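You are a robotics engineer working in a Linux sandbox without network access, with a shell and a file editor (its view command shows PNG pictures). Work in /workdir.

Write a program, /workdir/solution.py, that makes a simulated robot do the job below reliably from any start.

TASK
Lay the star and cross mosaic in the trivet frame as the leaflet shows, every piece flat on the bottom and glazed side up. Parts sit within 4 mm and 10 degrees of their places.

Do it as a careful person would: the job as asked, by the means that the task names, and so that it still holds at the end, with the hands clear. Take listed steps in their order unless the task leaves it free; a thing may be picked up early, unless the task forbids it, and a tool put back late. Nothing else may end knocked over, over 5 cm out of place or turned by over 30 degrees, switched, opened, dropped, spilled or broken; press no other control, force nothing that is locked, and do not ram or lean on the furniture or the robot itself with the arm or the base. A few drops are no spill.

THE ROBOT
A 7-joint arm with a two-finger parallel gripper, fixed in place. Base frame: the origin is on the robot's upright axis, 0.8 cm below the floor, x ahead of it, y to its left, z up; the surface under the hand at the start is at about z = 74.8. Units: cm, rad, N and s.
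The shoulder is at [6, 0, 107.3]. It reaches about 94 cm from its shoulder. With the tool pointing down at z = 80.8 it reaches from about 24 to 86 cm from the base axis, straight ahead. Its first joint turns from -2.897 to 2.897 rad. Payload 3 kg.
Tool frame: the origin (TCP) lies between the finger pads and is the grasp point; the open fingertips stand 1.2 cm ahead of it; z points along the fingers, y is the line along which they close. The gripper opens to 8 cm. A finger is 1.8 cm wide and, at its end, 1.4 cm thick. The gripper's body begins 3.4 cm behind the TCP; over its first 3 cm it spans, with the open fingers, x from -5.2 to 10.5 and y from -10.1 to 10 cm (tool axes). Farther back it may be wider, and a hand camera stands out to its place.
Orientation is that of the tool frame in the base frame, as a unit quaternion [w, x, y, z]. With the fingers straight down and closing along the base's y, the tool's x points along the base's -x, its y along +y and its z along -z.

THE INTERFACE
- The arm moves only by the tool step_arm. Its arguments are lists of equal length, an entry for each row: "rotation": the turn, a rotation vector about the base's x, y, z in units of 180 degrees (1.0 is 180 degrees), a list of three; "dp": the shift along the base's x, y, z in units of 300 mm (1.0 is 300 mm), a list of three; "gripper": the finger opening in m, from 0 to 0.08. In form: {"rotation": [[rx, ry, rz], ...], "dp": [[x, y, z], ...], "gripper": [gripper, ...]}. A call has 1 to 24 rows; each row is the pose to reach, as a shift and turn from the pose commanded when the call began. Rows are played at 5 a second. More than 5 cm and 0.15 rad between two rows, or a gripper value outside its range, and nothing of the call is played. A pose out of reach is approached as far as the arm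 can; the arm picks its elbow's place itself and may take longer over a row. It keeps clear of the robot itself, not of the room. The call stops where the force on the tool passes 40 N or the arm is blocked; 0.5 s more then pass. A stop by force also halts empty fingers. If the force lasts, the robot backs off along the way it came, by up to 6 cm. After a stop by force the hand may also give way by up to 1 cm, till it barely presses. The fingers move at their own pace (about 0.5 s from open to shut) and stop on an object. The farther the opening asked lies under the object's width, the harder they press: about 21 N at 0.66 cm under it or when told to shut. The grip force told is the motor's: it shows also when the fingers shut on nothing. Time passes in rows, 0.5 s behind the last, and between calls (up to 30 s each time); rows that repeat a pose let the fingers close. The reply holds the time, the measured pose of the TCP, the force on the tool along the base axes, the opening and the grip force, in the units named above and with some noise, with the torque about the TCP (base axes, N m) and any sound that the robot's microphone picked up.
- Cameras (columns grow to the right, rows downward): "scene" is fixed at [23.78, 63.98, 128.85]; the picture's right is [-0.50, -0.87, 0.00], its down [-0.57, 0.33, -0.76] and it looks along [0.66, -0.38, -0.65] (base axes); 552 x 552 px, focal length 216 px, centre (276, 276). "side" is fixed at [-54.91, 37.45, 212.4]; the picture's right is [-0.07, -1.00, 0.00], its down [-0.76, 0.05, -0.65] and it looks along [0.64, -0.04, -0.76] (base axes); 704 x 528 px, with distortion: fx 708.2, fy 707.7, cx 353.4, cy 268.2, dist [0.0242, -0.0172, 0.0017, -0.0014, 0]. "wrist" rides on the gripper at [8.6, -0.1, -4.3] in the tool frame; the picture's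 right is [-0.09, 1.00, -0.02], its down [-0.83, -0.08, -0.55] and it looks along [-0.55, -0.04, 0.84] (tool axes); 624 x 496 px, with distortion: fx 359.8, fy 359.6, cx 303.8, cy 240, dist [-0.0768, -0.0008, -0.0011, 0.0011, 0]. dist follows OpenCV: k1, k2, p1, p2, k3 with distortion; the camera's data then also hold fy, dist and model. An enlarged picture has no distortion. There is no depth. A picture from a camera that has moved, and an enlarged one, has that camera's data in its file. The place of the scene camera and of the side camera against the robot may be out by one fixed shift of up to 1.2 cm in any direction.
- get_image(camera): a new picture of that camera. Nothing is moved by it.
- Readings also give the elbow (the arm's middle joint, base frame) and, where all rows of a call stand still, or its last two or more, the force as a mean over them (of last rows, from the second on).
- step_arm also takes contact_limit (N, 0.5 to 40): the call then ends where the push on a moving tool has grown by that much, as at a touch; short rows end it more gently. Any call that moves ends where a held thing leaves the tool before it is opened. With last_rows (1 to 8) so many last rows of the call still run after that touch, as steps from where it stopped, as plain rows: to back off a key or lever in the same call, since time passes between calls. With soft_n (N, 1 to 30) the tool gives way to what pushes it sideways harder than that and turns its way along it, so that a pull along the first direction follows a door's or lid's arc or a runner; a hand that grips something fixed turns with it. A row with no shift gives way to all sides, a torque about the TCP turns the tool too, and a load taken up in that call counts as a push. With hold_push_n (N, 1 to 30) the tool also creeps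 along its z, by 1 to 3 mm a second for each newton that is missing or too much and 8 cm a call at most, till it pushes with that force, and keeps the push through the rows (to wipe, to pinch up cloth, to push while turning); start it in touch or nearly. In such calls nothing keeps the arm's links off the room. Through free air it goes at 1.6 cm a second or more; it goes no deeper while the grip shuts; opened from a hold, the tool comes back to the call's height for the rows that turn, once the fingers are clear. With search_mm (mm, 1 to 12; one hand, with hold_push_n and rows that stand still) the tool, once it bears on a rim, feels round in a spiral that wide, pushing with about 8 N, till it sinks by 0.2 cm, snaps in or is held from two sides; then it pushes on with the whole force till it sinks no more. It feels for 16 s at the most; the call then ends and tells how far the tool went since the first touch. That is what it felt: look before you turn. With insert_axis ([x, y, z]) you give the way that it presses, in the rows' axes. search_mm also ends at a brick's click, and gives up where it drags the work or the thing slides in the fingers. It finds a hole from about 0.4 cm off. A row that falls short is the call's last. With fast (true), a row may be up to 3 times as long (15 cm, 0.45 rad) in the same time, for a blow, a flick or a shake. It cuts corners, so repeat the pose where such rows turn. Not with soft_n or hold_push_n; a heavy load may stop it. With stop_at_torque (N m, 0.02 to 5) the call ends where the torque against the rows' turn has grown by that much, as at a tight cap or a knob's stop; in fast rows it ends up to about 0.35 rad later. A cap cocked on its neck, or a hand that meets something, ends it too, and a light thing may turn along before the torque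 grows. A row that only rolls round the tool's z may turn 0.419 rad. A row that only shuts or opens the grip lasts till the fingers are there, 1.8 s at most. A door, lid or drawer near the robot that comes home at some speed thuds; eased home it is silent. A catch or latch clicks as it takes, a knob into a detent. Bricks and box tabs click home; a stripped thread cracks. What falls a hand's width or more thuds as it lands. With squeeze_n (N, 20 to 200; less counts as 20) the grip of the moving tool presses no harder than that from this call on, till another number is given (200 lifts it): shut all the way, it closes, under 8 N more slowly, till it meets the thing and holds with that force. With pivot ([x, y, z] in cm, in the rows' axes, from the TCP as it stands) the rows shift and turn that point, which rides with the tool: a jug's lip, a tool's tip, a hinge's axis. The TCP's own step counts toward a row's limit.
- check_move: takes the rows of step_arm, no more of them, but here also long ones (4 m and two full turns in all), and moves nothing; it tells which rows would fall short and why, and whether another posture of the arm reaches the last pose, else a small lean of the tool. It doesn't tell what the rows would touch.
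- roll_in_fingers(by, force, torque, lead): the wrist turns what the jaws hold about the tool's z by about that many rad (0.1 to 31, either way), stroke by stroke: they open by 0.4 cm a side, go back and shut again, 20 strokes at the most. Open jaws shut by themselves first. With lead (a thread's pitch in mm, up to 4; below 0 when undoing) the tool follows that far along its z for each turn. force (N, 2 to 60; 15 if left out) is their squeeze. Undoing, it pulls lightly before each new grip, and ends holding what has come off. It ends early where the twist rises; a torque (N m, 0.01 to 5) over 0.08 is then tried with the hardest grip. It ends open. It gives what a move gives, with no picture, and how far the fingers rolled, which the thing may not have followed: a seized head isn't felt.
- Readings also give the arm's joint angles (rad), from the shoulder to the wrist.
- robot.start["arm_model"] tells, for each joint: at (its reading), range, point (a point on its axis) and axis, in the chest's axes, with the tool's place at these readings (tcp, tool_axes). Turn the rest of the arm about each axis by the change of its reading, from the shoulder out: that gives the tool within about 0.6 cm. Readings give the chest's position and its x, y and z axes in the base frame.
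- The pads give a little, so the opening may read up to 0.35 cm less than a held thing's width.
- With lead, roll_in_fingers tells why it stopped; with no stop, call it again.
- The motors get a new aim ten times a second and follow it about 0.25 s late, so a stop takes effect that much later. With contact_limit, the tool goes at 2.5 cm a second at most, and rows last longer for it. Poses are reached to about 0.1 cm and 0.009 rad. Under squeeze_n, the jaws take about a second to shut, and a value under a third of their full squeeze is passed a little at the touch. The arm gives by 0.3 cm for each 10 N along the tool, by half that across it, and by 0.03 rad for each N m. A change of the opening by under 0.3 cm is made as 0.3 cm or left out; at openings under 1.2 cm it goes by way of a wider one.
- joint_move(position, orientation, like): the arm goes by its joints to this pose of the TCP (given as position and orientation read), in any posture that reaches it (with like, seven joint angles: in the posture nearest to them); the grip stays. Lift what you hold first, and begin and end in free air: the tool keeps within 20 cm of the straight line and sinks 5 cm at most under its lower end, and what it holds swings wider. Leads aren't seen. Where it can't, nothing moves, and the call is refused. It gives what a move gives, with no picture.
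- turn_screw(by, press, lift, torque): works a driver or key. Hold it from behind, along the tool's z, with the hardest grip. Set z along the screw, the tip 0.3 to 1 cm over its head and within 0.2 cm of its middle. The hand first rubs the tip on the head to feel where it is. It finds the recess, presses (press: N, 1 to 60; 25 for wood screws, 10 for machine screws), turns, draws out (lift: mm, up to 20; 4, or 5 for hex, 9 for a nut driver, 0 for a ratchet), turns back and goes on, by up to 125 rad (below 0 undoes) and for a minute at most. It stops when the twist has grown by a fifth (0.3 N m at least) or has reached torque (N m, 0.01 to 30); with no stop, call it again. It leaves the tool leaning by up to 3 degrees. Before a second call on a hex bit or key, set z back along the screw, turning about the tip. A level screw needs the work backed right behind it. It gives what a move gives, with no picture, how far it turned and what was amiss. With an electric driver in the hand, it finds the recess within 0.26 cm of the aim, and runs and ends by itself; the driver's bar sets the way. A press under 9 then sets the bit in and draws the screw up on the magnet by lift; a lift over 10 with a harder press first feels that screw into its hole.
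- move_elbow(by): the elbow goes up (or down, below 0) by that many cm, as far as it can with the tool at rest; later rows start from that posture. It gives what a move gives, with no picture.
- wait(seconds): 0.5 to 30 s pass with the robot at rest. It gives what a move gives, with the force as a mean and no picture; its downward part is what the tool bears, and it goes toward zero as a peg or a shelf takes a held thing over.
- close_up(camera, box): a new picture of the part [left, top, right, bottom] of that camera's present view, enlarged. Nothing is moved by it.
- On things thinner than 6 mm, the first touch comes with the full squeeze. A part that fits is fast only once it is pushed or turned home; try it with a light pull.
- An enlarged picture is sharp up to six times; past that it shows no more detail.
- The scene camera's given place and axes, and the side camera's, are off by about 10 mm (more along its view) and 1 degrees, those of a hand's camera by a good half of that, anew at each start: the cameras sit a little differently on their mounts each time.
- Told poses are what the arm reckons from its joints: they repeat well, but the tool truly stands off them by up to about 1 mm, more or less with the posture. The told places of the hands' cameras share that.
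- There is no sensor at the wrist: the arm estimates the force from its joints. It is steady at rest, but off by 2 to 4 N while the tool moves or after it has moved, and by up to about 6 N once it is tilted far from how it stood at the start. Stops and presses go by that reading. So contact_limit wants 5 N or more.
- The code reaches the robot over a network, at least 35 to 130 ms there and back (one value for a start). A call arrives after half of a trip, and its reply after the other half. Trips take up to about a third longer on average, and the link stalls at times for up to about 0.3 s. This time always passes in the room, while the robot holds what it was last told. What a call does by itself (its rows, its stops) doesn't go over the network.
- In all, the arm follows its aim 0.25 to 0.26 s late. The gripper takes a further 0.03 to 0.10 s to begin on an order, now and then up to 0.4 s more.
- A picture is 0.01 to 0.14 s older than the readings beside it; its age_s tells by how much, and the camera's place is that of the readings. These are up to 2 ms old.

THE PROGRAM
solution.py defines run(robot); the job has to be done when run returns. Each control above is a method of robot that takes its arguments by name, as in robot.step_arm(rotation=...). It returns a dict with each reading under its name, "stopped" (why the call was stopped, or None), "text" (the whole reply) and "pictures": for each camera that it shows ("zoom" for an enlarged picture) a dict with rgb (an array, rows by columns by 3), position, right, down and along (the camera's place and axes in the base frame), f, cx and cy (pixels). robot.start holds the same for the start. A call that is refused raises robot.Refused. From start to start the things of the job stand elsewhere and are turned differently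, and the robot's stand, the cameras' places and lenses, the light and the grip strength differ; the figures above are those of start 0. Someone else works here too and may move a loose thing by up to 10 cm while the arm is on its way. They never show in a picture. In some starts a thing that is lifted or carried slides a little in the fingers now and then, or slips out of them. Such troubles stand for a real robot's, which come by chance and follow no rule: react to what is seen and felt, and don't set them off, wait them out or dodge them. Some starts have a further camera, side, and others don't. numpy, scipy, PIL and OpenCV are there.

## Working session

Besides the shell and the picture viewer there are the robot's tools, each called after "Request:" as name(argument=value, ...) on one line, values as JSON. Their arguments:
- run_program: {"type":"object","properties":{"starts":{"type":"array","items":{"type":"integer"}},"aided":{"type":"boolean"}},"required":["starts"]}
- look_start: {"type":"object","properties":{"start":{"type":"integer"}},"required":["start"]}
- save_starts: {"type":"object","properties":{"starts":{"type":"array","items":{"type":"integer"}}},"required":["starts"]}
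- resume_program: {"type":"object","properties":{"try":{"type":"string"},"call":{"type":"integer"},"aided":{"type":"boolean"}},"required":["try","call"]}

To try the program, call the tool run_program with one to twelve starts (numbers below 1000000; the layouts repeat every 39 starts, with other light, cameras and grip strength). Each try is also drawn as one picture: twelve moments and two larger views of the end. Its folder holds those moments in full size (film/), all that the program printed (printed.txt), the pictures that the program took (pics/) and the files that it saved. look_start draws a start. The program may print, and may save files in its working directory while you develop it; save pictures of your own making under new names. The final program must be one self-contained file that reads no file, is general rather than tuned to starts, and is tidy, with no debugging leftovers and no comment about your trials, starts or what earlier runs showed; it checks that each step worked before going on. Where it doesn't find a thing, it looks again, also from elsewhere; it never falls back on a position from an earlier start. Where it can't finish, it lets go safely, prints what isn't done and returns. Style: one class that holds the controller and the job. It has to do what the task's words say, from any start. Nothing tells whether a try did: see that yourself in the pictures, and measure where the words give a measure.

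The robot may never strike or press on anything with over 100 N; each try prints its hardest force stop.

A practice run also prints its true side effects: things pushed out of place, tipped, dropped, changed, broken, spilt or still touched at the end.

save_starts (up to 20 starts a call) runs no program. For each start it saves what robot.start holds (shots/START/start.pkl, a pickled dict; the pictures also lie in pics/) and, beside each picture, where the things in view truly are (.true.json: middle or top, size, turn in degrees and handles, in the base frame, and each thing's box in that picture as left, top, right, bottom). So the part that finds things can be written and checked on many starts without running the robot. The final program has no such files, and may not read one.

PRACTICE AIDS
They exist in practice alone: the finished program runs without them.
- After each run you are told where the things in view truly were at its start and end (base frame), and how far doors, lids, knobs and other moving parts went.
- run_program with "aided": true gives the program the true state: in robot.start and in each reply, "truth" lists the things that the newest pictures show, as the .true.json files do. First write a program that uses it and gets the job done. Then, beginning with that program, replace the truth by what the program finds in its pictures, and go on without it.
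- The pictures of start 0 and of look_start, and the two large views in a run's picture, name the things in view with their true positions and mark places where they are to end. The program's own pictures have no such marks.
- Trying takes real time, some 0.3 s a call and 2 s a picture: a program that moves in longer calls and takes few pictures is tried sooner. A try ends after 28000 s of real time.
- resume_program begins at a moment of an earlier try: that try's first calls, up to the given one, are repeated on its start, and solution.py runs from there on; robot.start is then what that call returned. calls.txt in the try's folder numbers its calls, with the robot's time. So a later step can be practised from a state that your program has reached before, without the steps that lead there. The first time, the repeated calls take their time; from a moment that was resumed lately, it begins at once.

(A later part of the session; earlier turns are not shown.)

View /workdir/dev/a.png

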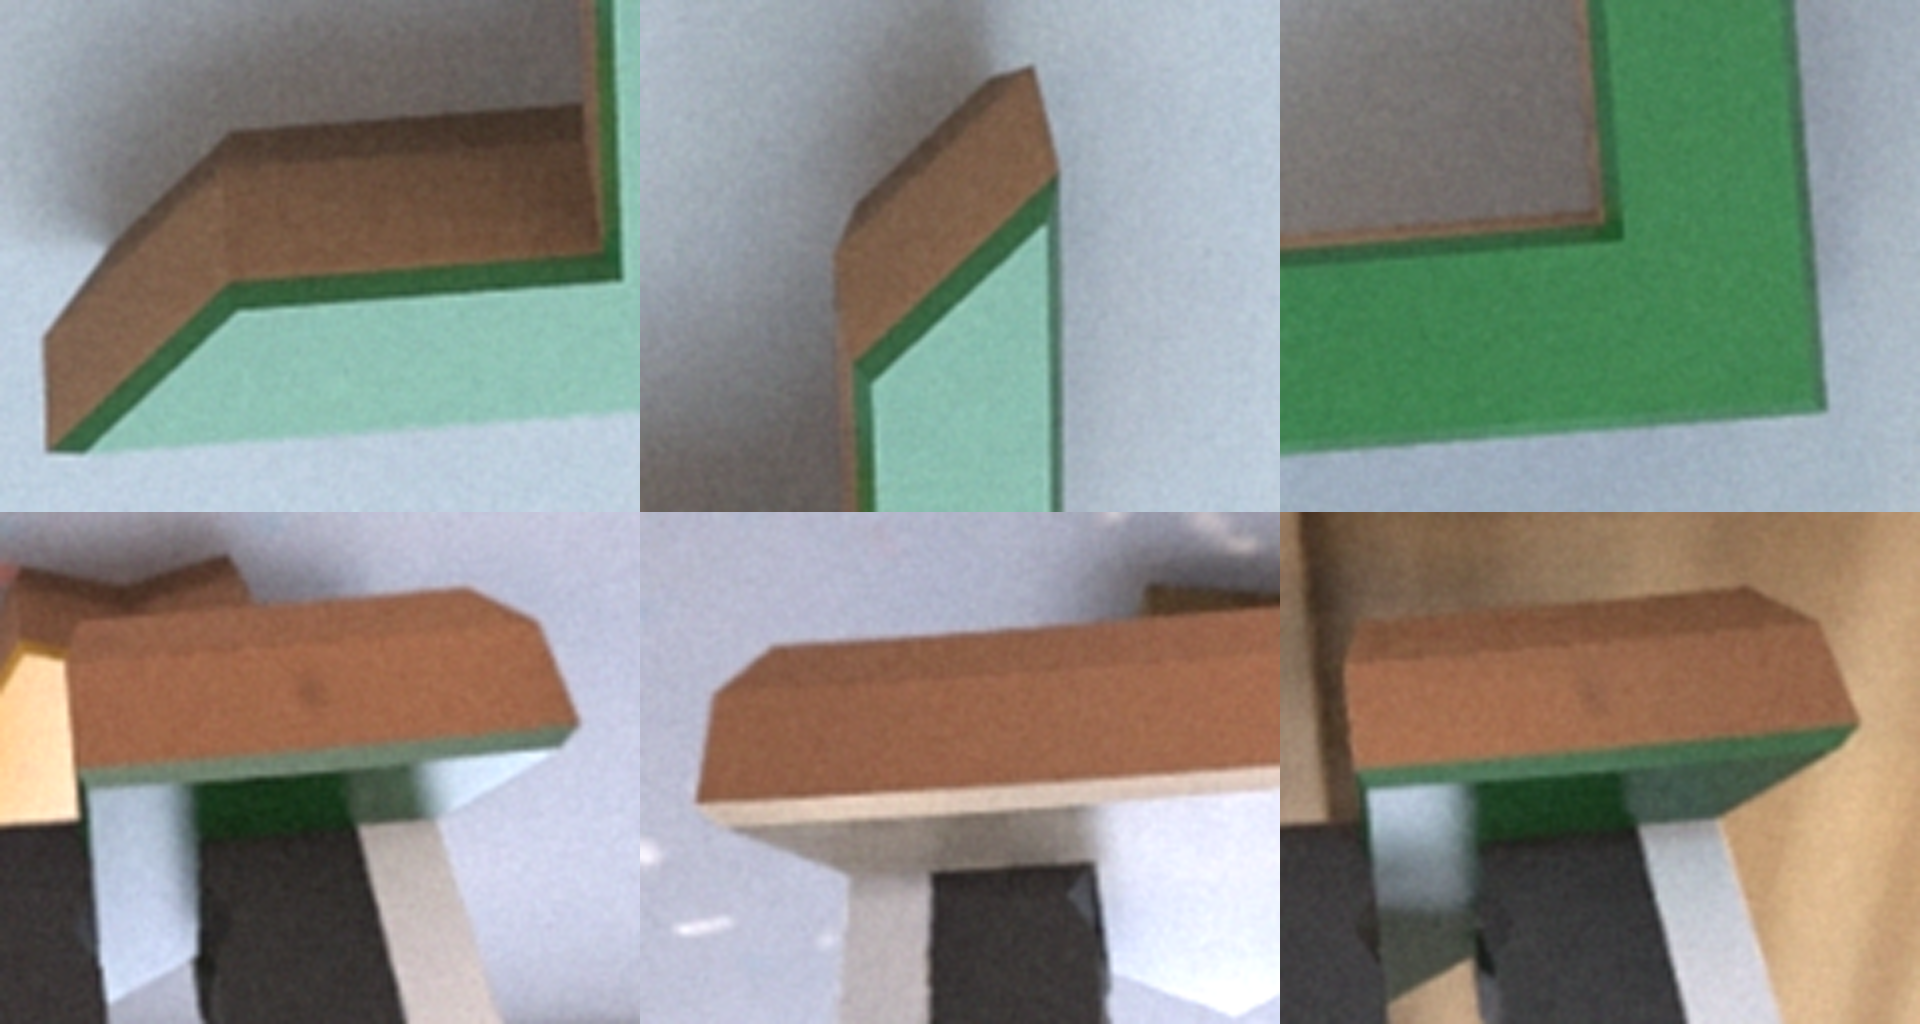

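Request:
run_program(starts=[1,3,5,7,12,20,22,28,29,31,36,37], aided=true)

```text
start 1: the program ran to its end; ended at 38 s after 28 calls; force stops 0; side effects: none; picture: runs/007_start1/film.png
truly, at the start (base frame, cm): trivet frame middle [71.5, 33.3, 75.7], turned -24.0 degrees; corner piece middle [49.3, 64.9, 75.5], turned 103.0 degrees; edge piece middle [56.0, 39.7, 75.5], turned 96.0 degrees; star piece middle [89.0, 11.9, 75.5], turned -71.0 degrees; corner piece middle [77.1, -0.1, 75.5], turned 11.0 degrees; edge piece middle [67.1, 55.3, 75.5], turned 162.0 degrees; star piece middle [34.9, 36.2, 75.5], turned -144.0 degrees; corner piece middle [34.3, 47.0, 75.5], turned 30.0 degrees; edge piece middle [78.2, 8.7, 75.5], turned 56.0 degrees; star piece middle [52.9, 57.2, 75.5], turned 120.0 degrees; corner piece middle [57.2, 19.9, 75.5], turned 78.0 degrees; edge piece middle [84.2, 18.5, 75.5], turned 86.0 degrees; star piece middle [49.1, 36.4, 75.5], turned -129.0 degrees; cross piece middle [51.7, 25.2, 75.5], turned -158.0 degrees; number five tile middle [23.4, 56.8, 79.7], turned -37.0 degrees; sprig tile middle [17.5, 61.2, 79.7], turned -37.0 degrees
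truly, at the end (base frame, cm): trivet frame middle [71.5, 33.3, 75.7], turned -24.0 degrees; corner piece middle [49.3, 64.9, 75.5], turned 103.0 degrees; edge piece middle [56.0, 39.7, 75.5], turned 96.0 degrees; star piece middle [89.0, 11.9, 75.5], turned -71.0 degrees; corner piece middle [77.1, -0.1, 75.5], turned 11.0 degrees; edge piece middle [67.1, 55.3, 75.5], turned 162.0 degrees; star piece middle [34.9, 36.2, 75.5], turned -144.0 degrees; corner piece middle [34.3, 47.0, 75.5], turned 30.0 degrees; edge piece middle [78.2, 8.7, 75.5], turned 56.0 degrees; star piece middle [52.9, 57.2, 75.5], turned 120.0 degrees; corner piece middle [57.2, 19.9, 75.5], turned 78.0 degrees; edge piece middle [84.2, 18.5, 75.5], turned 86.0 degrees; star piece middle [49.1, 36.4, 75.5], turned -129.0 degrees; cross piece middle [51.7, 25.2, 75.5], turned -158.0 degrees; leaflet middle [91.3, 57.1, 87.4], turned -40.0 degrees
 t 1.0 [ 15.58  36.08 110.  ] [15.56, 36.09, 110.04] rot err [ 0.002 -0.    -0.   ] F [-0.6, -1.9, -2.4] gap 8.0 0.0 None {}
 t 4.0 [ 19.8   58.39 109.  ] [19.75, 58.38, 108.96] rot err [-0.001  0.001  0.002] F [-1.9, -1.3, -0.9] gap 8.0 0.0 None {}
 t 6.7 [ 48.65  42.2  109.  ] [48.69, 42.18, 109.01] rot err [0.004 0.003 0.003] F [-3.2, -0.5, -0.7] gap 8.0 0.0 None {}
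 t 9.5 [ 64.53  13.19 109.  ] [64.52, 13.13, 108.98] rot err [-0.001  0.001  0.002] F [-3.6, -0.7, 0.6] gap 8.0 0.1 None {}
 t 12.3 [ 62.63 -19.83 109.  ] [62.61, -19.88, 109.01] rot err [0.004 0.001 0.002] F [1.0, -1.9, 1.1] gap 8.0 0.1 None {}
 t 14.2 [ 53.92  -2.76 108.  ] [53.84, -2.73, 107.97] rot err [ 0.001 -0.002  0.003] F [-0.2, -0.6, -1.1] gap 8.0 0.1 None {}
 t 16.7 [ 48.1   23.05 108.  ] [48.07, 23.05, 108.0] rot err [ 0.004 -0.003  0.   ] F [-1.0, -0.4, -1.2] gap 8.0 0.1 None {}
 t 19.2 [ 29.49  41.86 108.  ] [29.45, 41.88, 108.03] rot err [ 0.001 -0.    -0.002] F [-1.4, 0.2, -1.1] gap 8.0 0.0 None {}
 t 21.5 [  3.74  47.95 108.  ] [3.72, 47.93, 108.02] rot err [-0.    -0.002 -0.002] F [-2.5, -0.5, -2.9] gap 8.0 0.1 None {}
 t 24.8 [ 46.58  32.51 110.  ] [46.58, 32.5, 110.01] rot err [0.001 0.003 0.002] F [-1.8, -3.2, -2.0] gap 8.0 0.0 None {}
 t 28.3 [69.22 41.4  93.98] [69.18, 41.41, 93.97] rot err [-0.003 -0.001  0.002] F [-1.6, -2.5, 0.4] gap 8.0 0.0 None {}
 t 31.4 [70.11 35.1  89.78] [70.07, 35.11, 89.82] rot err [-0.     0.     0.005] F [-1.7, -0.8, 0.6] gap 8.0 0.1 None {}
 t 34.6 [74.95 30.95 93.98] [74.92, 30.93, 93.96] rot err [ 0.002 -0.001  0.   ] F [-0.7, -0.5, -0.7] gap 8.0 0.2 None {}
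 t 38.2 [69.15 35.38 91.55] [69.12, 35.35, 91.51] rot err [-0.004 -0.002 -0.001] F [-1.9, -0.8, 0.1] gap 8.0 0.1 None {}

start 3: the program ran to its end; ended at 37 s after 28 calls; force stops 0; side effects: none; picture: runs/007_start3/film.png
truly, at the start (base frame, cm): trivet frame middle [70.3, 17.3, 74.4], turned -54.0 degrees; corner piece middle [57.9, 35.2, 74.2], turned 92.0 degrees; edge piece middle [43.1, 48.0, 74.2], turned 98.0 degrees; star piece middle [62.3, 46.1, 74.2], turned 43.0 degrees; corner piece middle [83.5, 25.5, 74.2], turned -114.0 degrees; edge piece middle [67.4, 36.6, 74.2], turned 176.0 degrees; star piece middle [51.6, 11.2, 74.2], turned 105.0 degrees; corner piece middle [31.6, 35.1, 74.2], turned -18.0 degrees; edge piece middle [51.9, 41.3, 74.2], turned 29.0 degrees; star piece middle [75.7, -8.9, 74.2], turned -172.0 degrees; corner piece middle [62.1, 0.3, 74.2], turned 134.0 degrees; edge piece middle [92.4, 13.1, 74.2], turned -81.0 degrees; star piece middle [46.1, 27.8, 74.2], turned -7.0 degrees; cross piece middle [94.2, 3.7, 74.2], turned -108.0 degrees
truly, at the end (base frame, cm): trivet frame middle [70.3, 17.3, 74.4], turned -54.0 degrees; corner piece middle [57.9, 35.2, 74.2], turned 92.0 degrees; edge piece middle [43.1, 48.0, 74.2], turned 98.0 degrees; star piece middle [62.3, 46.1, 74.2], turned 43.0 degrees; corner piece middle [83.5, 25.5, 74.2], turned -114.0 degrees; edge piece middle [67.4, 36.6, 74.2], turned 176.0 degrees; star piece middle [51.6, 11.2, 74.2], turned 105.0 degrees; corner piece middle [31.6, 35.1, 74.2], turned -18.0 degrees; edge piece middle [51.9, 41.3, 74.2], turned 29.0 degrees; star piece middle [75.7, -8.9, 74.2], turned -172.0 degrees; corner piece middle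 [62.1, 0.3, 74.2], turned 134.0 degrees; edge piece middle [92.4, 13.1, 74.2], turned -81.0 degrees; star piece middle [46.1, 27.8, 74.2], turned -7.0 degrees; cross piece middle [94.2, 3.7, 74.2], turned -108.0 degrees; leaflet middle [93.0, 41.5, 87.6], turned -49.0 degrees
 t 1.2 [ 42.93  15.46 110.  ] [42.84, 15.43, 110.03] rot err [ 0.    -0.002  0.   ] F [-0.3, -0.5, -0.6] gap 7.99 0.0 None {}
 t 4.1 [ 32.19  53.98 109.  ] [32.2, 53.96, 109.0] rot err [0.001 0.    0.003] F [-1.2, 0.1, 0.6] gap 7.99 0.1 None {}
 t 6.8 [ 56.82  31.9  109.  ] [56.87, 31.82, 109.0] rot err [0.002 0.001 0.001] F [-2.5, 1.4, 0.2] gap 7.99 0.1 None {}
 t 9.4 [ 66.     0.12 109.  ] [65.97, 0.09, 108.98] rot err [-0.     0.005 -0.002] F [-2.5, 2.0, 1.8] gap 7.99 0.1 None {}
 t 12.2 [ 56.95 -31.69 109.  ] [56.94, -31.75, 109.01] rot err [-0.004  0.001 -0.002] F [-1.4, 1.3, 1.1] gap 7.99 0.0 None {}
 t 14.0 [ 52.17 -13.14 108.  ] [52.18, -13.08, 108.01] rot err [ 0.    -0.003  0.003] F [-2.4, 1.7, 1.0] gap 7.99 0.1 None {}
 t 16.2 [ 52.11  13.32 108.  ] [52.1, 13.35, 107.97] rot err [-0.002 -0.003  0.002] F [-3.1, 0.7, 1.2] gap 7.99 0.1 None {}
 t 18.4 [ 38.05  35.74 108.  ] [38.05, 35.76, 108.03] rot err [-0.001 -0.001  0.003] F [-2.0, -0.2, -0.2] gap 7.99 0.1 None {}
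 t 20.8 [ 14.24  47.29 108.  ] [14.15, 47.26, 108.01] rot err [ 0.001 -0.002  0.   ] F [-2.0, -0.4, 0.8] gap 7.99 0.0 None {}
 t 24.0 [ 52.69  22.89 110.  ] [52.69, 22.86, 110.01] rot err [0.002 0.    0.001] F [0.2, -0.7, 0.7] gap 7.99 0.1 None {}
 t 27.4 [70.56 24.85 92.68] [70.53, 24.86, 92.72] rot err [-0.002 -0.003 -0.002] F [-2.3, 0.4, 1.9] gap 7.99 0.1 None {}
 t 30.4 [70.05 18.51 88.48] [70.04, 18.46, 88.47] rot err [-0.002 -0.     0.002] F [0.3, 0.9, 0.7] gap 7.99 0.1 None {}
 t 33.4 [73.86 13.41 92.68] [73.86, 13.34, 92.65] rot err [0.001 0.004 0.001] F [-0.5, -1.0, 0.6] gap 7.99 0.0 None {}
 t 36.9 [69.17 18.99 90.25] [69.16, 19.0, 90.2] rot err [ 0.001 -0.001 -0.001] F [0.3, -2.1, 1.2] gap 7.99 0.0 None {}

start 5: the program ran to its end; ended at 43 s after 28 calls; force stops 0; side effects: none; picture: runs/007_start5/film.png
truly, at the start (base frame, cm): trivet frame middle [60.6, 27.4, 74.9], turned -126.0 degrees; corner piece middle [71.3, 5.6, 74.7], turned -49.0 degrees; edge piece middle [38.4, 53.8, 74.7], turned 124.0 degrees; star piece middle [36.6, 27.3, 74.7], turned 84.0 degrees; corner piece middle [29.6, 48.3, 74.7], turned 59.0 degrees; edge piece middle [45.0, 17.1, 74.7], turned 140.0 degrees; star piece middle [84.1, 19.3, 74.7], turned -38.0 degrees; corner piece middle [51.5, 47.6, 74.7], turned -109.0 degrees; edge piece middle [23.8, 40.9, 74.7], turned 171.0 degrees; star piece middle [34.1, 35.7, 74.7], turned 127.0 degrees; corner piece middle [51.9, 10.0, 74.7], turned 173.0 degrees; edge piece middle [42.0, 39.7, 74.7], turned -129.0 degrees; star piece middle [65.7, 43.0, 74.7], turned 127.0 degrees; cross piece middle [88.0, 8.2, 74.7], turned 81.0 degrees
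truly, at the end (base frame, cm): trivet frame middle [60.6, 27.4, 74.9], turned -126.0 degrees; corner piece middle [71.3, 5.6, 74.7], turned -49.0 degrees; edge piece middle [38.4, 53.8, 74.7], turned 124.0 degrees; star piece middle [36.6, 27.3, 74.7], turned 84.0 degrees; corner piece middle [29.6, 48.3, 74.7], turned 59.0 degrees; edge piece middle [45.0, 17.1, 74.7], turned 140.0 degrees; star piece middle [84.1, 19.3, 74.7], turned -38.0 degrees; corner piece middle [51.5, 47.6, 74.7], turned -109.0 degrees; edge piece middle [23.8, 40.9, 74.7], turned 171.0 degrees; star piece middle [34.1, 35.7, 74.7], turned 127.0 degrees; corner piece middle [51.9, 10.0, 74.7], turned 173.0 degrees; edge piece middle [42.0, 39.7, 74.7], turned -129.0 degrees; star piece middle [65.7, 43.0, 74.7], turned 127.0 degrees; cross piece middle [88.0, 8.2, 74.7], turned 81.0 degrees; leaflet middle [86.4, 49.4, 86.6], turned -40.0 degrees
 t 1.0 [ 47.11 -11.47 110.  ] [47.06, -11.47, 110.04] rot err [ 0.     0.    -0.002] F [-0.8, -0.1, -0.8] gap 8.01 0.1 None {}
 t 5.4 [ 24.89  56.95 109.  ] [24.87, 56.96, 108.96] rot err [-0.001 -0.003 -0.001] F [-0.1, -0.4, -0.8] gap 8.01 0.1 None {}
 t 8.9 [ 52.2   38.29 109.  ] [52.14, 38.34, 108.99] rot err [-0.001  0.001 -0.002] F [-1.2, 1.1, -1.3] gap 8.01 0.1 None {}
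 t 11.7 [ 65.47   7.99 109.  ] [65.41, 7.99, 109.01] rot err [-0.001 -0.001 -0.001] F [-0.8, 1.2, -0.7] gap 8.01 0.0 None {}
 t 15.2 [ 60.66 -24.74 109.  ] [60.72, -24.67, 109.0] rot err [ 0.001 -0.002  0.003] F [-1.0, 0.3, -0.4] gap 8.01 0.1 None {}
 t 17.9 [ 53.49  -6.97 108.  ] [53.56, -6.93, 107.98] rot err [-0.002 -0.    -0.002] F [-1.5, 0.6, -1.6] gap 8.01 0.0 None {}
 t 20.3 [ 49.97  19.26 108.  ] [49.96, 19.24, 107.97] rot err [-0.003 -0.003  0.002] F [-0.4, 1.2, -1.5] gap 8.01 0.2 None {}
 t 22.6 [ 33.08  39.63 108.  ] [33.05, 39.64, 107.99] rot err [ 0.004 -0.     0.   ] F [0.0, 1.3, -1.8] gap 8.01 0.0 None {}
 t 25.1 [  7.97  47.96 108.  ] [7.94, 47.88, 107.95] rot err [-0.002 -0.003 -0.002] F [0.3, 0.1, -1.4] gap 8.01 0.0 None {}
 t 29.2 [ 49.29  28.81 110.  ] [49.28, 28.84, 109.99] rot err [0.004 0.001 0.002] F [-0.1, -0.6, 0.8] gap 8.01 0.0 None {}
 t 32.8 [60.24 30.26 93.18] [60.23, 30.32, 93.16] rot err [ 0.002 -0.001 -0.002] F [0.1, -0.5, 0.1] gap 8.01 0.0 None {}
 t 35.9 [60.57 23.9  88.98] [60.57, 23.95, 88.98] rot err [ 0.004  0.001 -0.002] F [0.3, 0.1, -0.6] gap 8.01 0.0 None {}
 t 39.1 [65.02 19.34 93.18] [65.02, 19.35, 93.18] rot err [-0.     0.003 -0.   ] F [0.6, 0.1, -0.1] gap 8.01 0.1 None {}
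 t 42.8 [59.64 24.26 90.75] [59.59, 24.31, 90.73] rot err [ 0.    -0.     0.001] F [1.0, -0.1, -0.2] gap 8.01 0.1 None {}

start 7: the program ran to its end; ended at 39 s after 28 calls; force stops 0; side effects: none; picture: runs/007_start7/film.png
truly, at the start (base frame, cm): trivet frame middle [60.2, 33.2, 74.0], turned -50.0 degrees; corner piece middle [52.1, 58.7, 73.8], turned 2.0 degrees; edge piece middle [45.2, 66.6, 73.8], turned 143.0 degrees; star piece middle [25.5, 54.0, 73.8], turned -67.0 degrees; corner piece middle [51.7, 12.5, 73.8], turned 120.0 degrees; edge piece middle [92.4, 18.2, 73.8], turned -54.0 degrees; star piece middle [59.8, 9.0, 73.8], turned -110.0 degrees; corner piece middle [65.4, 16.9, 73.8], turned 28.0 degrees; edge piece middle [36.0, 62.0, 73.8], turned 84.0 degrees; star piece middle [76.8, 11.9, 73.8], turned 68.0 degrees; corner piece middle [31.8, 40.6, 73.8], turned -51.0 degrees; edge piece middle [20.4, 49.3, 73.8], turned -82.0 degrees; star piece middle [40.5, 39.6, 73.8], turned 43.0 degrees; cross piece middle [68.9, 1.0, 73.8], turned -144.0 degrees
truly, at the end (base frame, cm): trivet frame middle [60.2, 33.2, 74.0], turned -50.0 degrees; corner piece middle [52.1, 58.7, 73.8], turned 2.0 degrees; edge piece middle [45.2, 66.6, 73.8], turned 143.0 degrees; star piece middle [25.5, 54.0, 73.8], turned -67.0 degrees; corner piece middle [51.7, 12.5, 73.8], turned 120.0 degrees; edge piece middle [92.4, 18.2, 73.8], turned -54.0 degrees; star piece middle [59.8, 9.0, 73.8], turned -110.0 degrees; corner piece middle [65.4, 16.9, 73.8], turned 28.0 degrees; edge piece middle [36.0, 62.0, 73.8], turned 84.0 degrees; star piece middle [76.8, 11.9, 73.8], turned 68.0 degrees; corner piece middle [31.8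, 40.6, 73.8], turned -51.0 degrees; edge piece middle [20.4, 49.3, 73.8], turned -82.0 degrees; star piece middle [40.5, 39.6, 73.8], turned 43.0 degrees; cross piece middle [68.9, 1.0, 73.8], turned -144.0 degrees; leaflet middle [83.1, 51.8, 85.8], turned -36.0 degrees
 t 1.2 [ 53.81  -2.12 110.  ] [53.78, -2.16, 110.02] rot err [0. 0. 0.] F [-0.1, -1.1, -0.6] gap 7.99 0.1 None {}
 t 5.6 [ 16.48  59.08 109.  ] [16.47, 59.1, 109.0] rot err [-0.     0.003  0.004] F [1.8, -1.0, 1.4] gap 7.99 0.0 None {}
 t 8.2 [ 46.19  44.55 109.  ] [46.22, 44.53, 109.02] rot err [ 0.001  0.003 -0.003] F [1.2, -1.6, 0.9] gap 7.99 0.3 None {}
 t 10.9 [ 63.69  16.48 109.  ] [63.68, 16.39, 108.99] rot err [ 0.002 -0.002 -0.002] F [0.3, -1.2, 1.3] gap 7.99 0.1 None {}
 t 13.6 [ 63.66 -16.6  109.  ] [63.66, -16.67, 109.01] rot err [ 0.003 -0.    -0.002] F [1.6, -0.5, 1.2] gap 7.99 0.1 None {}
 t 15.5 [ 5.40e+01 -5.00e-02  1.08e+02] [54.03, -0.01, 108.03] rot err [-0.002 -0.    -0.   ] F [1.3, -2.5, 1.8] gap 7.99 0.1 None {}
 t 17.7 [ 46.73  25.39 108.  ] [46.74, 25.4, 108.01] rot err [-0.004 -0.003 -0.002] F [1.6, -1.0, 1.8] gap 7.99 0.1 None {}
 t 20.0 [ 27.09  43.12 108.  ] [27.05, 43.09, 108.05] rot err [-0.001 -0.     0.001] F [-0.4, -0.9, 1.9] gap 7.99 0.1 None {}
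 t 22.4 [  1.03  47.74 108.  ] [1.03, 47.71, 108.0] rot err [0.    0.    0.002] F [0.5, -0.6, 1.7] gap 7.99 0.1 None {}
 t 25.7 [ 44.68  34.76 110.  ] [44.74, 34.69, 110.05] rot err [0.002 0.001 0.006] F [-0.9, -0.4, 0.3] gap 7.99 0.0 None {}
 t 29.2 [58.9  40.   92.28] [58.9, 39.98, 92.26] rot err [-0.     0.004  0.   ] F [0.7, -0.9, 1.2] gap 7.99 0.1 None {}
 t 32.2 [60.14 33.75 88.08] [60.21, 33.67, 88.06] rot err [-0.002 -0.001  0.004] F [0.4, -0.7, 2.1] gap 7.99 0.2 None {}
 t 35.3 [65.2  29.89 92.28] [65.2, 29.86, 92.32] rot err [-0.003 -0.001  0.001] F [0.0, -1.5, 0.7] gap 7.99 0.0 None {}
 t 38.8 [59.17 33.98 89.85] [59.11, 33.92, 89.88] rot err [ 0.    -0.002 -0.002] F [-0.1, 1.5, 1.3] gap 7.99 0.2 None {}

start 12: the program ran to its end; ended at 41 s after 28 calls; force stops 0; side effects: none; picture: runs/007_start12/film.png
truly, at the start (base frame, cm): trivet frame middle [32.2, 46.2, 74.1], turned -67.0 degrees; corner piece middle [24.4, 60.0, 73.9], turned 93.0 degrees; edge piece middle [9.8, 71.8, 73.9], turned 54.0 degrees; star piece middle [44.3, 9.6, 73.9], turned 116.0 degrees; corner piece middle [47.6, 21.5, 73.9], turned 28.0 degrees; edge piece middle [24.2, 64.6, 73.9], turned -102.0 degrees; star piece middle [63.0, 29.4, 73.9], turned 119.0 degrees; corner piece middle [33.8, 71.6, 73.9], turned 34.0 degrees; edge piece middle [44.4, 62.8, 73.9], turned -7.0 degrees; star piece middle [28.1, 77.7, 73.9], turned -38.0 degrees; corner piece middle [39.5, 15.2, 73.9], turned 69.0 degrees; edge piece middle [42.0, 27.8, 73.9], turned 18.0 degrees; star piece middle [10.8, 55.8, 73.9], turned -55.0 degrees; cross piece middle [69.4, 36.7, 73.9], turned 20.0 degrees; number five tile middle [-15.1, 84.7, 77.8], turned -44.0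 degrees
truly, at the end (base frame, cm): trivet frame middle [32.2, 46.2, 74.1], turned -67.0 degrees; corner piece middle [24.4, 60.0, 73.9], turned 93.0 degrees; edge piece middle [9.8, 71.8, 73.9], turned 54.0 degrees; star piece middle [44.3, 9.6, 73.9], turned 116.0 degrees; corner piece middle [47.6, 21.5, 73.9], turned 28.0 degrees; edge piece middle [24.2, 64.6, 73.9], turned -102.0 degrees; star piece middle [63.0, 29.4, 73.9], turned 119.0 degrees; corner piece middle [33.8, 71.6, 73.9], turned 34.0 degrees; edge piece middle [44.4, 62.8, 73.9], turned -7.0 degrees; star piece middle [28.1, 77.7, 73.9], turned -38.0 degrees; corner piece middle [39.5, 15.2, 73.9], turned 69.0 degrees; edge piece middle [42.0, 27.8, 73.9], turned 18.0 degrees; star piece middle [10.8, 55.8, 73.9], turned -55.0 degrees; cross piece middle [69.4, 36.7, 73.9], turned 20.0 degrees; leaflet middle [61.1, 68.0, 86.6], turned -52.0 degrees
 t 1.4 [ -1.57  53.   110.  ] [-1.59, 52.92, 110.03] rot err [0. 0. 0.] F [-0.9, -1.0, -1.0] gap 8.01 0.2 None {}
 t 5.3 [-10.7   57.63 109.  ] [-10.67, 57.62, 109.01] rot err [-0.002  0.003 -0.002] F [0.2, 0.0, -0.9] gap 8.01 0.1 None {}
 t 8.1 [ 22.38  57.72 109.  ] [22.42, 57.67, 108.97] rot err [ 0.004  0.007 -0.001] F [-0.2, -1.5, -0.3] gap 8.01 0.1 None {}
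 t 11.1 [ 50.48  40.27 109.  ] [50.49, 40.22, 108.99] rot err [0.003 0.001 0.001] F [-1.2, -0.3, -1.1] gap 8.01 0.0 None {}
 t 14.1 [ 65.06  10.58 109.  ] [65.07, 10.53, 109.05] rot err [ 0.004  0.002 -0.003] F [-1.1, -0.2, 0.8] gap 8.01 0.1 None {}
 t 16.2 [ 49.08  21.16 108.  ] [49.07, 21.1, 107.96] rot err [-0.001 -0.003  0.001] F [-0.7, -0.4, -0.6] gap 8.01 0.0 None {}
 t 18.6 [ 31.32  40.78 108.  ] [31.25, 40.8, 108.06] rot err [-0.001  0.001 -0.003] F [0.7, 0.1, -0.4] gap 8.01 0.1 None {}
 t 21.2 [  5.87  48.   108.  ] [5.79, 47.95, 108.02] rot err [-0.     0.001 -0.   ] F [1.2, -0.3, -2.3] gap 8.01 0.2 None {}
 t 23.8 [-19.55  40.63 108.  ] [-19.56, 40.58, 108.0] rot err [ 0.001 -0.001 -0.002] F [0.6, 1.3, -0.1] gap 8.01 0.1 None {}
 t 27.2 [ 25.34  48.27 110.  ] [25.4, 48.19, 109.98] rot err [-0.     0.004 -0.003] F [-0.6, 0.9, -0.8] gap 8.01 0.1 None {}
 t 30.8 [29.96 49.89 92.38] [29.89, 49.8, 92.36] rot err [-0.001 -0.004 -0.001] F [0.4, -0.8, 1.2] gap 8.01 0.2 None {}
 t 34.0 [33.84 44.83 88.18] [33.84, 44.75, 88.2] rot err [ 0.003  0.004 -0.   ] F [-0.8, 0.1, 0.5] gap 8.01 0.1 None {}
 t 37.2 [40.09 43.6  92.38] [40.09, 43.52, 92.36] rot err [ 0.004 -0.001  0.004] F [-0.5, 0.7, -0.6] gap 8.01 0.1 None {}
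 t 40.8 [32.87 44.6  89.95] [32.83, 44.54, 89.92] rot err [-0.004 -0.001  0.001] F [3.3, 1.6, -0.6] gap 8.01 0.1 None {}

start 20: the program ran to its end; ended at 36 s after 28 calls; force stops 0; side effects: none; picture: runs/007_start20/film.png
truly, at the start (base frame, cm): trivet frame middle [59.4, 42.6, 74.7], turned 115.0 degrees; corner piece middle [15.0, 54.4, 74.5], turned 155.0 degrees; edge piece middle [74.8, 34.2, 74.5], turned -144.0 degrees; star piece middle [41.4, 51.0, 74.5], turned -166.0 degrees; corner piece middle [73.0, 6.5, 74.5], turned 50.0 degrees; edge piece middle [47.6, 55.7, 74.5], turned -153.0 degrees; star piece middle [84.2, 23.8, 74.5], turned 69.0 degrees; corner piece middle [42.4, 67.6, 74.5], turned -149.0 degrees; edge piece middle [36.6, 57.5, 74.5], turned -114.0 degrees; star piece middle [67.9, 27.4, 74.5], turned -139.0 degrees; corner piece middle [42.5, 28.9, 74.5], turned -66.0 degrees; edge piece middle [24.4, 48.7, 74.5], turned 118.0 degrees; star piece middle [63.4, 14.4, 74.5], turned -179.0 degrees; cross piece middle [55.2, 67.3, 74.5], turned 180.0 degrees
truly, at the end (base frame, cm): trivet frame middle [59.4, 42.6, 74.7], turned 115.0 degrees; corner piece middle [15.0, 54.4, 74.5], turned 155.0 degrees; edge piece middle [74.8, 34.2, 74.5], turned -144.0 degrees; star piece middle [41.4, 51.0, 74.5], turned -166.0 degrees; corner piece middle [73.0, 6.5, 74.5], turned 50.0 degrees; edge piece middle [47.6, 55.7, 74.5], turned -153.0 degrees; star piece middle [84.2, 23.8, 74.5], turned 69.0 degrees; corner piece middle [42.4, 67.6, 74.5], turned -149.0 degrees; edge piece middle [36.6, 57.5, 74.5], turned -114.0 degrees; star piece middle [67.9, 27.4, 74.5], turned -139.0 degrees; corner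 piece middle [42.5, 28.9, 74.5], turned -66.0 degrees; edge piece middle [24.4, 48.7, 74.5], turned 118.0 degrees; star piece middle [63.4, 14.4, 74.5], turned -179.0 degrees; cross piece middle [55.2, 67.3, 74.5], turned 180.0 degrees; leaflet middle [81.0, 67.0, 88.2], turned -41.0 degrees
 t 0.8 [ 35.19  43.51 110.  ] [35.19, 43.51, 110.01] rot err [0. 0. 0.] F [-0.1, 0.1, -2.3] gap 8.0 0.1 None {}
 t 3.9 [  8.84  59.93 109.  ] [8.77, 59.95, 109.0] rot err [-0.002 -0.001 -0.001] F [2.7, 0.7, 1.3] gap 8.0 0.1 None {}
 t 6.7 [ 40.17  49.32 109.  ] [40.2, 49.33, 108.98] rot err [0.001 0.001 0.   ] F [3.0, 0.2, 0.2] gap 8.0 0.0 None {}
 t 9.3 [ 61.11  23.72 109.  ] [61.1, 23.68, 109.02] rot err [-0.002  0.004  0.003] F [1.5, 2.7, -2.1] gap 8.0 0.1 None {}
 t 11.9 [ 65.31  -9.09 109.  ] [65.27, -9.17, 109.02] rot err [ 0.001  0.002 -0.003] F [0.9, 1.6, 0.1] gap 8.0 0.0 None {}
 t 13.7 [ 53.61   6.08 108.  ] [53.61, 6.09, 108.02] rot err [0.001 0.001 0.002] F [1.8, 0.5, -1.2] gap 8.0 0.0 None {}
 t 15.9 [ 43.15  30.39 108.  ] [43.16, 30.45, 108.01] rot err [-0.003  0.     0.002] F [3.1, 0.6, -2.0] gap 8.0 0.1 None {}
 t 18.1 [ 21.4   45.46 108.  ] [21.34, 45.49, 108.01] rot err [ 0.    -0.002  0.001] F [3.0, 0.7, -1.0] gap 8.0 0.1 None {}
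 t 20.3 [ -5.03  46.72 108.  ] [-5.04, 46.67, 108.02] rot err [-0.001 -0.003 -0.   ] F [3.7, 1.0, -0.5] gap 8.0 0.0 None {}
 t 23.5 [ 39.92  39.41 110.  ] [39.98, 39.41, 110.03] rot err [-0.     0.004  0.   ] F [0.0, 1.3, -0.1] gap 8.0 0.2 None {}
 t 26.9 [51.74 45.11 92.98] [51.76, 45.16, 92.98] rot err [0.    0.    0.002] F [2.2, -0.2, 0.3] gap 8.0 0.0 None {}
 t 29.9 [53.77 39.08 88.78] [53.73, 39.13, 88.78] rot err [ 0.004  0.001 -0.002] F [0.5, 2.4, -0.6] gap 8.0 0.0 None {}
 t 32.9 [59.29 35.89 92.98] [59.25, 35.9, 93.02] rot err [0.001 0.002 0.003] F [1.2, 0.9, 1.0] gap 8.0 0.0 None {}
 t 36.3 [52.78 39.18 90.55] [52.73, 39.19, 90.54] rot err [-0.002  0.     0.004] F [2.0, 0.3, 0.1] gap 8.0 0.2 None {}

start 22: the program ran to its end; ended at 41 s after 28 calls; force stops 0; side effects: none; picture: runs/007_start22/film.png
truly, at the start (base frame, cm): trivet frame middle [46.5, 35.4, 73.9], turned -40.0 degrees; corner piece middle [65.3, 44.3, 73.8], turned -96.0 degrees; edge piece middle [8.9, 64.9, 73.8], turned 70.0 degrees; star piece middle [59.3, 25.0, 73.8], turned 135.0 degrees; corner piece middle [23.7, 60.9, 73.8], turned -11.0 degrees; edge piece middle [50.3, 55.3, 73.8], turned -13.0 degrees; star piece middle [73.0, 23.9, 73.8], turned -35.0 degrees; corner piece middle [12.3, 57.6, 73.8], turned -109.0 degrees; edge piece middle [35.4, 52.8, 73.8], turned 124.0 degrees; star piece middle [24.9, 35.8, 73.8], turned -47.0 degrees; corner piece middle [58.4, 10.0, 73.8], turned -96.0 degrees; edge piece middle [13.7, 46.4, 73.8], turned 140.0 degrees; star piece middle [37.8, 74.9, 73.8], turned 31.0 degrees; cross piece middle [48.7, 22.5, 73.8], turned 163.0 degrees
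truly, at the end (base frame, cm): trivet frame middle [46.5, 35.4, 73.9], turned -40.0 degrees; corner piece middle [65.3, 44.3, 73.8], turned -96.0 degrees; edge piece middle [8.9, 64.9, 73.8], turned 70.0 degrees; star piece middle [59.3, 25.0, 73.8], turned 135.0 degrees; corner piece middle [23.7, 60.9, 73.8], turned -11.0 degrees; edge piece middle [50.3, 55.3, 73.8], turned -13.0 degrees; star piece middle [73.0, 23.9, 73.8], turned -35.0 degrees; corner piece middle [12.3, 57.6, 73.8], turned -109.0 degrees; edge piece middle [35.4, 52.8, 73.8], turned 124.0 degrees; star piece middle [24.9, 35.8, 73.8], turned -47.0 degrees; corner piece middle [58.4, 10.0, 73.8], turned -96.0 degrees; edge piece middle [13.7, 46.4, 73.8], turned 140.0 degrees; star piece middle [37.8, 74.9, 73.8], turned 31.0 degrees; cross piece middle [48.7, 22.5, 73.8], turned 163.0 degrees; leaflet middle [70.6, 59.8, 86.6], turned -48.0 degrees
 t 1.0 [ 31.88  45.4  110.  ] [31.86, 45.36, 110.05] rot err [ 0.002 -0.002  0.   ] F [1.2, 0.5, 0.7] gap 8.0 0.1 None {}
 t 4.5 [  6.35  60.   109.  ] [6.33, 59.99, 109.06] rot err [0.004 0.001 0.001] F [-0.1, 0.2, 0.3] gap 8.0 0.0 None {}
 t 7.2 [ 38.09  50.69 109.  ] [38.15, 50.71, 108.98] rot err [0.004 0.002 0.004] F [0.8, 0.7, 0.6] gap 8.0 0.0 None {}
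 t 10.0 [ 60.08  25.98 109.  ] [60.09, 25.92, 109.02] rot err [ 0.003 -0.    -0.002] F [2.3, 1.5, -0.6] gap 8.0 0.1 None {}
 t 13.5 [ 65.63  -6.62 109.  ] [65.66, -6.53, 109.04] rot err [-0.001 -0.001  0.003] F [1.0, 0.6, -0.7] gap 8.0 0.0 None {}
 t 16.3 [ 53.32   8.06 108.  ] [53.35, 7.99, 108.02] rot err [ 0.001 -0.002 -0.004] F [0.7, 0.3, 1.4] gap 8.0 0.1 None {}
 t 18.6 [ 41.86  31.91 108.  ] [41.82, 31.9, 108.03] rot err [0.002 0.003 0.004] F [0.5, 1.2, -1.1] gap 8.0 0.1 None {}
 t 21.0 [ 19.5   46.06 108.  ] [19.42, 46.04, 107.98] rot err [-0.001  0.004  0.003] F [0.7, -0.1, 0.3] gap 8.0 0.0 None {}
 t 23.4 [ -6.96  46.22 108.  ] [-7.0, 46.18, 108.01] rot err [ 0.005  0.004 -0.002] F [1.0, -0.4, 0.1] gap 8.0 0.0 None {}
 t 27.6 [ 38.26  40.79 110.  ] [38.21, 40.76, 110.04] rot err [ 0.005 -0.003  0.   ] F [1.0, -0.1, 1.3] gap 8.0 0.0 None {}
 t 31.1 [43.86 41.67 92.18] [43.77, 41.7, 92.17] rot err [-0.001  0.003 -0.003] F [1.9, 1.1, 1.6] gap 8.0 0.0 None {}
 t 34.3 [46.14 35.72 87.98] [46.1, 35.83, 87.93] rot err [0.    0.004 0.005] F [1.4, 1.2, 1.3] gap 8.0 0.1 None {}
 t 37.5 [51.78 32.76 92.18] [51.72, 32.82, 92.21] rot err [-0.004  0.     0.003] F [0.4, 0.4, 0.8] gap 8.0 0.1 None {}
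 t 41.1 [45.15 35.78 89.75] [45.09, 35.82, 89.73] rot err [-0.     0.    -0.003] F [1.9, 1.1, 1.1] gap 8.0 0.0 None {}

start 28: the program ran to its end; ended at 36 s after 28 calls; force stops 0; side effects: none; picture: runs/007_start28/film.png
truly, at the start (base frame, cm): trivet frame middle [59.5, 14.1, 75.5], turned -55.0 degrees; corner piece middle [57.6, 42.2, 75.3], turned 171.0 degrees; edge piece middle [44.7, 23.0, 75.3], turned 51.0 degrees; star piece middle [36.2, 14.6, 75.3], turned 42.0 degrees; corner piece middle [46.4, 6.4, 75.3], turned 133.0 degrees; edge piece middle [81.4, -10.3, 75.3], turned 24.0 degrees; star piece middle [82.3, 5.0, 75.3], turned 27.0 degrees; corner piece middle [40.6, 23.4, 75.3], turned -88.0 degrees; edge piece middle [88.2, 10.7, 75.3], turned -148.0 degrees; star piece middle [29.4, 31.6, 75.3], turned 58.0 degrees; corner piece middle [56.2, -4.9, 75.3], turned 64.0 degrees; edge piece middle [71.2, 28.8, 75.3], turned 107.0 degrees; star piece middle [48.0, 38.5, 75.3], turned 35.0 degrees; cross piece middle [39.2, 45.7, 75.3], turned -168.0 degrees; number five tile middle [15.8, 42.4, 79.1], turned -65.0 degrees; sprig tile middle [13.0, 48.5, 79.1], turned -65.0 degrees
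truly, at the end (base frame, cm): trivet frame middle [59.5, 14.1, 75.5], turned -55.0 degrees; corner piece middle [57.6, 42.2, 75.3], turned 171.0 degrees; edge piece middle [44.7, 23.0, 75.3], turned 51.0 degrees; star piece middle [36.2, 14.6, 75.3], turned 42.0 degrees; corner piece middle [46.4, 6.4, 75.3], turned 133.0 degrees; edge piece middle [81.4, -10.3, 75.3], turned 24.0 degrees; star piece middle [82.3, 5.0, 75.3], turned 27.0 degrees; corner piece middle [40.6, 23.4, 75.3], turned -88.0 degrees; edge piece middle [88.2, 10.7, 75.3], turned -148.0 degrees; star piece middle [29.4, 31.6, 75.3], turned 58.0 degrees; corner piece middle [56.2, -4.9, 75.3], turned 64.0 degrees; edge piece middle [71.2, 28.8, 75.3], turned 107.0 degrees; star piece middle [48.0, 38.5, 75.3], turned 35.0 degrees; cross piece middle [39.2, 45.7, 75.3], turned -168.0 degrees; leaflet middle [90.8, 36.0, 87.0], turned -51.0 degrees
 t 1.2 [ 26.76  48.51 110.  ] [26.75, 48.45, 109.98] rot err [ 0.    -0.    -0.002] F [-1.2, 0.3, -0.6] gap 7.99 0.1 None {}
 t 3.7 [ 32.3   53.93 109.  ] [32.3, 53.9, 109.04] rot err [-0.004 -0.001  0.001] F [-1.5, -0.7, -1.4] gap 7.99 0.0 None {}
 t 6.3 [ 56.88  31.8  109.  ] [56.85, 31.78, 109.03] rot err [ 0.001 -0.004  0.003] F [-0.5, 0.6, 0.8] gap 7.99 0.0 None {}
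 t 8.9 [6.60e+01 1.00e-02 1.09e+02] [65.98, -0.06, 108.98] rot err [ 0.004  0.003 -0.003] F [0.4, 0.3, -0.2] gap 7.99 0.0 None {}
 t 11.5 [ 56.89 -31.79 109.  ] [56.79, -31.8, 108.99] rot err [-0.003 -0.003 -0.003] F [-1.4, -0.6, 0.8] gap 7.99 0.1 None {}
 t 13.3 [ 52.14 -13.22 108.  ] [52.1, -13.14, 108.06] rot err [-0.003  0.002 -0.   ] F [-0.8, 0.0, 2.4] gap 7.99 0.0 None {}
 t 15.6 [ 52.14  13.24 108.  ] [52.13, 13.26, 107.98] rot err [0.001 0.002 0.001] F [-0.7, 0.2, 0.6] gap 7.99 0.1 None {}
 t 17.8 [ 38.11  35.68 108.  ] [38.06, 35.69, 107.97] rot err [-0.002 -0.004 -0.002] F [0.9, 0.4, -0.3] gap 7.99 0.0 None {}
 t 20.0 [ 14.33  47.27 108.  ] [14.28, 47.31, 108.02] rot err [-0.005 -0.003 -0.002] F [-0.7, 0.4, -1.3] gap 7.99 0.1 None {}
 t 23.2 [ 52.73  22.8  110.  ] [52.79, 22.75, 109.97] rot err [-0.002  0.001  0.001] F [-1.7, 0.2, -1.0] gap 7.99 0.1 None {}
 t 26.6 [59.87 21.65 93.78] [59.88, 21.66, 93.72] rot err [ 0.002  0.003 -0.005] F [-1.0, -0.2, -1.2] gap 7.99 0.0 None {}
 t 29.7 [59.35 15.31 89.58] [59.35, 15.32, 89.56] rot err [ 0.001  0.004 -0.   ] F [-2.0, -0.6, -1.7] gap 7.99 0.1 None {}
 t 32.7 [63.15 10.2  93.78] [63.14, 10.16, 93.77] rot err [-0.    -0.     0.003] F [-1.4, 0.0, -1.6] gap 7.99 0.1 None {}
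 t 36.1 [58.47 15.79 91.35] [58.44, 15.79, 91.37] rot err [-0.003 -0.003 -0.002] F [-1.4, 0.9, -1.9] gap 7.99 0.1 None {}

start 29: the program ran to its end; ended at 39 s after 28 calls; force stops 0; side effects: none; picture: runs/007_start29/film.png
truly, at the start (base frame, cm): trivet frame middle [40.6, 56.5, 75.8], turned -47.0 degrees; corner piece middle [15.8, 62.5, 75.6], turned 179.0 degrees; edge piece middle [29.3, 75.1, 75.6], turned 116.0 degrees; star piece middle [2.1, 72.0, 75.6], turned 151.0 degrees; corner piece middle [29.4, 43.6, 75.6], turned -160.0 degrees; edge piece middle [34.5, 32.7, 75.6], turned 58.0 degrees; star piece middle [70.8, 42.2, 75.6], turned 143.0 degrees; corner piece middle [24.6, 41.6, 75.6], turned 27.0 degrees; edge piece middle [17.5, 76.2, 75.6], turned 113.0 degrees; star piece middle [61.1, 53.0, 75.6], turned -146.0 degrees; corner piece middle [46.1, 22.4, 75.6], turned -126.0 degrees; edge piece middle [44.4, 38.4, 75.6], turned -114.0 degrees; star piece middle [21.3, 48.7, 75.6], turned 96.0 degrees; cross piece middle [12.7, 70.7, 75.6], turned 176.0 degrees
truly, at the end (base frame, cm): trivet frame middle [40.6, 56.5, 75.8], turned -47.0 degrees; corner piece middle [15.8, 62.5, 75.6], turned 179.0 degrees; edge piece middle [29.3, 75.1, 75.6], turned 116.0 degrees; star piece middle [2.1, 72.0, 75.6], turned 151.0 degrees; corner piece middle [29.4, 43.6, 75.6], turned -160.0 degrees; edge piece middle [34.5, 32.7, 75.6], turned 58.0 degrees; star piece middle [70.8, 42.2, 75.6], turned 143.0 degrees; corner piece middle [24.6, 41.6, 75.6], turned 27.0 degrees; edge piece middle [17.5, 76.2, 75.6], turned 113.0 degrees; star piece middle [61.1, 53.0, 75.6], turned -146.0 degrees; corner piece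 middle [46.1, 22.4, 75.6], turned -126.0 degrees; edge piece middle [44.4, 38.4, 75.6], turned -114.0 degrees; star piece middle [21.3, 48.7, 75.6], turned 96.0 degrees; cross piece middle [12.7, 70.7, 75.6], turned 176.0 degrees; leaflet middle [53.1, 82.2, 88.8], turned -44.0 degrees
 t 1.1 [ 40.13  39.04 110.  ] [40.1, 38.98, 110.05] rot err [ 0.    -0.002  0.   ] F [-0.4, 0.7, -0.6] gap 7.99 0.0 None {}
 t 5.0 [-10.22  57.76 109.  ] [-10.27, 57.75, 108.99] rot err [ 0.002 -0.     0.   ] F [-0.7, 1.1, -0.9] gap 7.99 0.1 None {}
 t 8.3 [ 22.85  57.58 109.  ] [22.78, 57.61, 109.01] rot err [-0.002 -0.002 -0.003] F [0.6, 0.5, -0.3] gap 7.99 0.0 None {}
 t 11.0 [ 50.81  39.9  109.  ] [50.72, 39.87, 109.0] rot err [0.001 0.002 0.001] F [-0.7, 0.5, 1.0] gap 7.99 0.0 None {}
 t 14.3 [ 65.14  10.1  109.  ] [65.13, 10.08, 108.99] rot err [-0.004  0.002  0.002] F [-1.9, 0.3, 0.7] gap 7.99 0.0 None {}
 t 16.2 [ 49.26  20.81 108.  ] [49.23, 20.78, 107.99] rot err [-0.002 -0.    -0.002] F [0.6, -0.8, 0.0] gap 7.99 0.0 None {}
 t 18.4 [ 31.66  40.57 108.  ] [31.63, 40.57, 107.96] rot err [-0.001 -0.002  0.001] F [1.9, -1.0, -1.7] gap 7.99 0.2 None {}
 t 20.6 [  6.26  48.   108.  ] [6.21, 47.94, 108.01] rot err [ 0.001 -0.002  0.003] F [0.7, 1.8, -0.4] gap 7.99 0.0 None {}
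 t 22.8 [-19.21  40.84 108.  ] [-19.25, 40.74, 107.98] rot err [ 0.005 -0.003 -0.002] F [-0.2, 1.6, -2.2] gap 7.99 0.1 None {}
 t 26.2 [ 25.74  48.11 110.  ] [25.79, 48.03, 109.98] rot err [ 0.004 -0.001  0.002] F [-3.5, 2.6, 2.9] gap 7.99 0.1 None {}
 t 29.6 [37.77 61.38 94.08] [37.73, 61.37, 94.06] rot err [-0.    -0.002 -0.001] F [0.6, 1.1, 1.1] gap 7.99 0.0 None {}
 t 32.6 [41.6  56.29 89.88] [41.56, 56.25, 89.85] rot err [ 0.    -0.004 -0.001] F [-0.4, 2.0, 0.3] gap 7.99 0.1 None {}
 t 35.7 [47.84 55.01 94.08] [47.86, 54.96, 94.09] rot err [-0.001 -0.002  0.002] F [-1.4, 1.6, -0.6] gap 7.99 0.1 None {}
 t 39.1 [40.63 56.07 91.65] [40.58, 55.99, 91.62] rot err [ 0.001 -0.001  0.001] F [-0.2, 1.8, 4.5] gap 7.99 0.1 None {}

start 31: the program ran to its end; ended at 36 s after 28 calls; force stops 0; side effects: none; picture: runs/007_start31/film.png
truly, at the start (base frame, cm): trivet frame middle [52.5, -24.9, 75.6], turned -86.0 degrees; corner piece middle [38.9, -19.0, 75.4], turned -63.0 degrees; edge piece middle [37.0, -4.4, 75.4], turned -137.0 degrees; star piece middle [68.9, -39.4, 75.4], turned -177.0 degrees; corner piece middle [44.5, 7.6, 75.4], turned 36.0 degrees; edge piece middle [46.6, -6.1, 75.4], turned 132.0 degrees; star piece middle [63.5, -12.3, 75.4], turned 82.0 degrees; corner piece middle [34.4, -16.8, 75.4], turned 49.0 degrees; edge piece middle [69.6, -8.3, 75.4], turned -21.0 degrees; star piece middle [50.5, -61.2, 75.4], turned -29.0 degrees; corner piece middle [61.1, -53.6, 75.4], turned -117.0 degrees; edge piece middle [55.9, -51.4, 75.4], turned 26.0 degrees; star piece middle [41.7, -9.1, 75.4], turned -82.0 degrees; cross piece middle [54.2, -40.3, 75.4], turned -85.0 degrees
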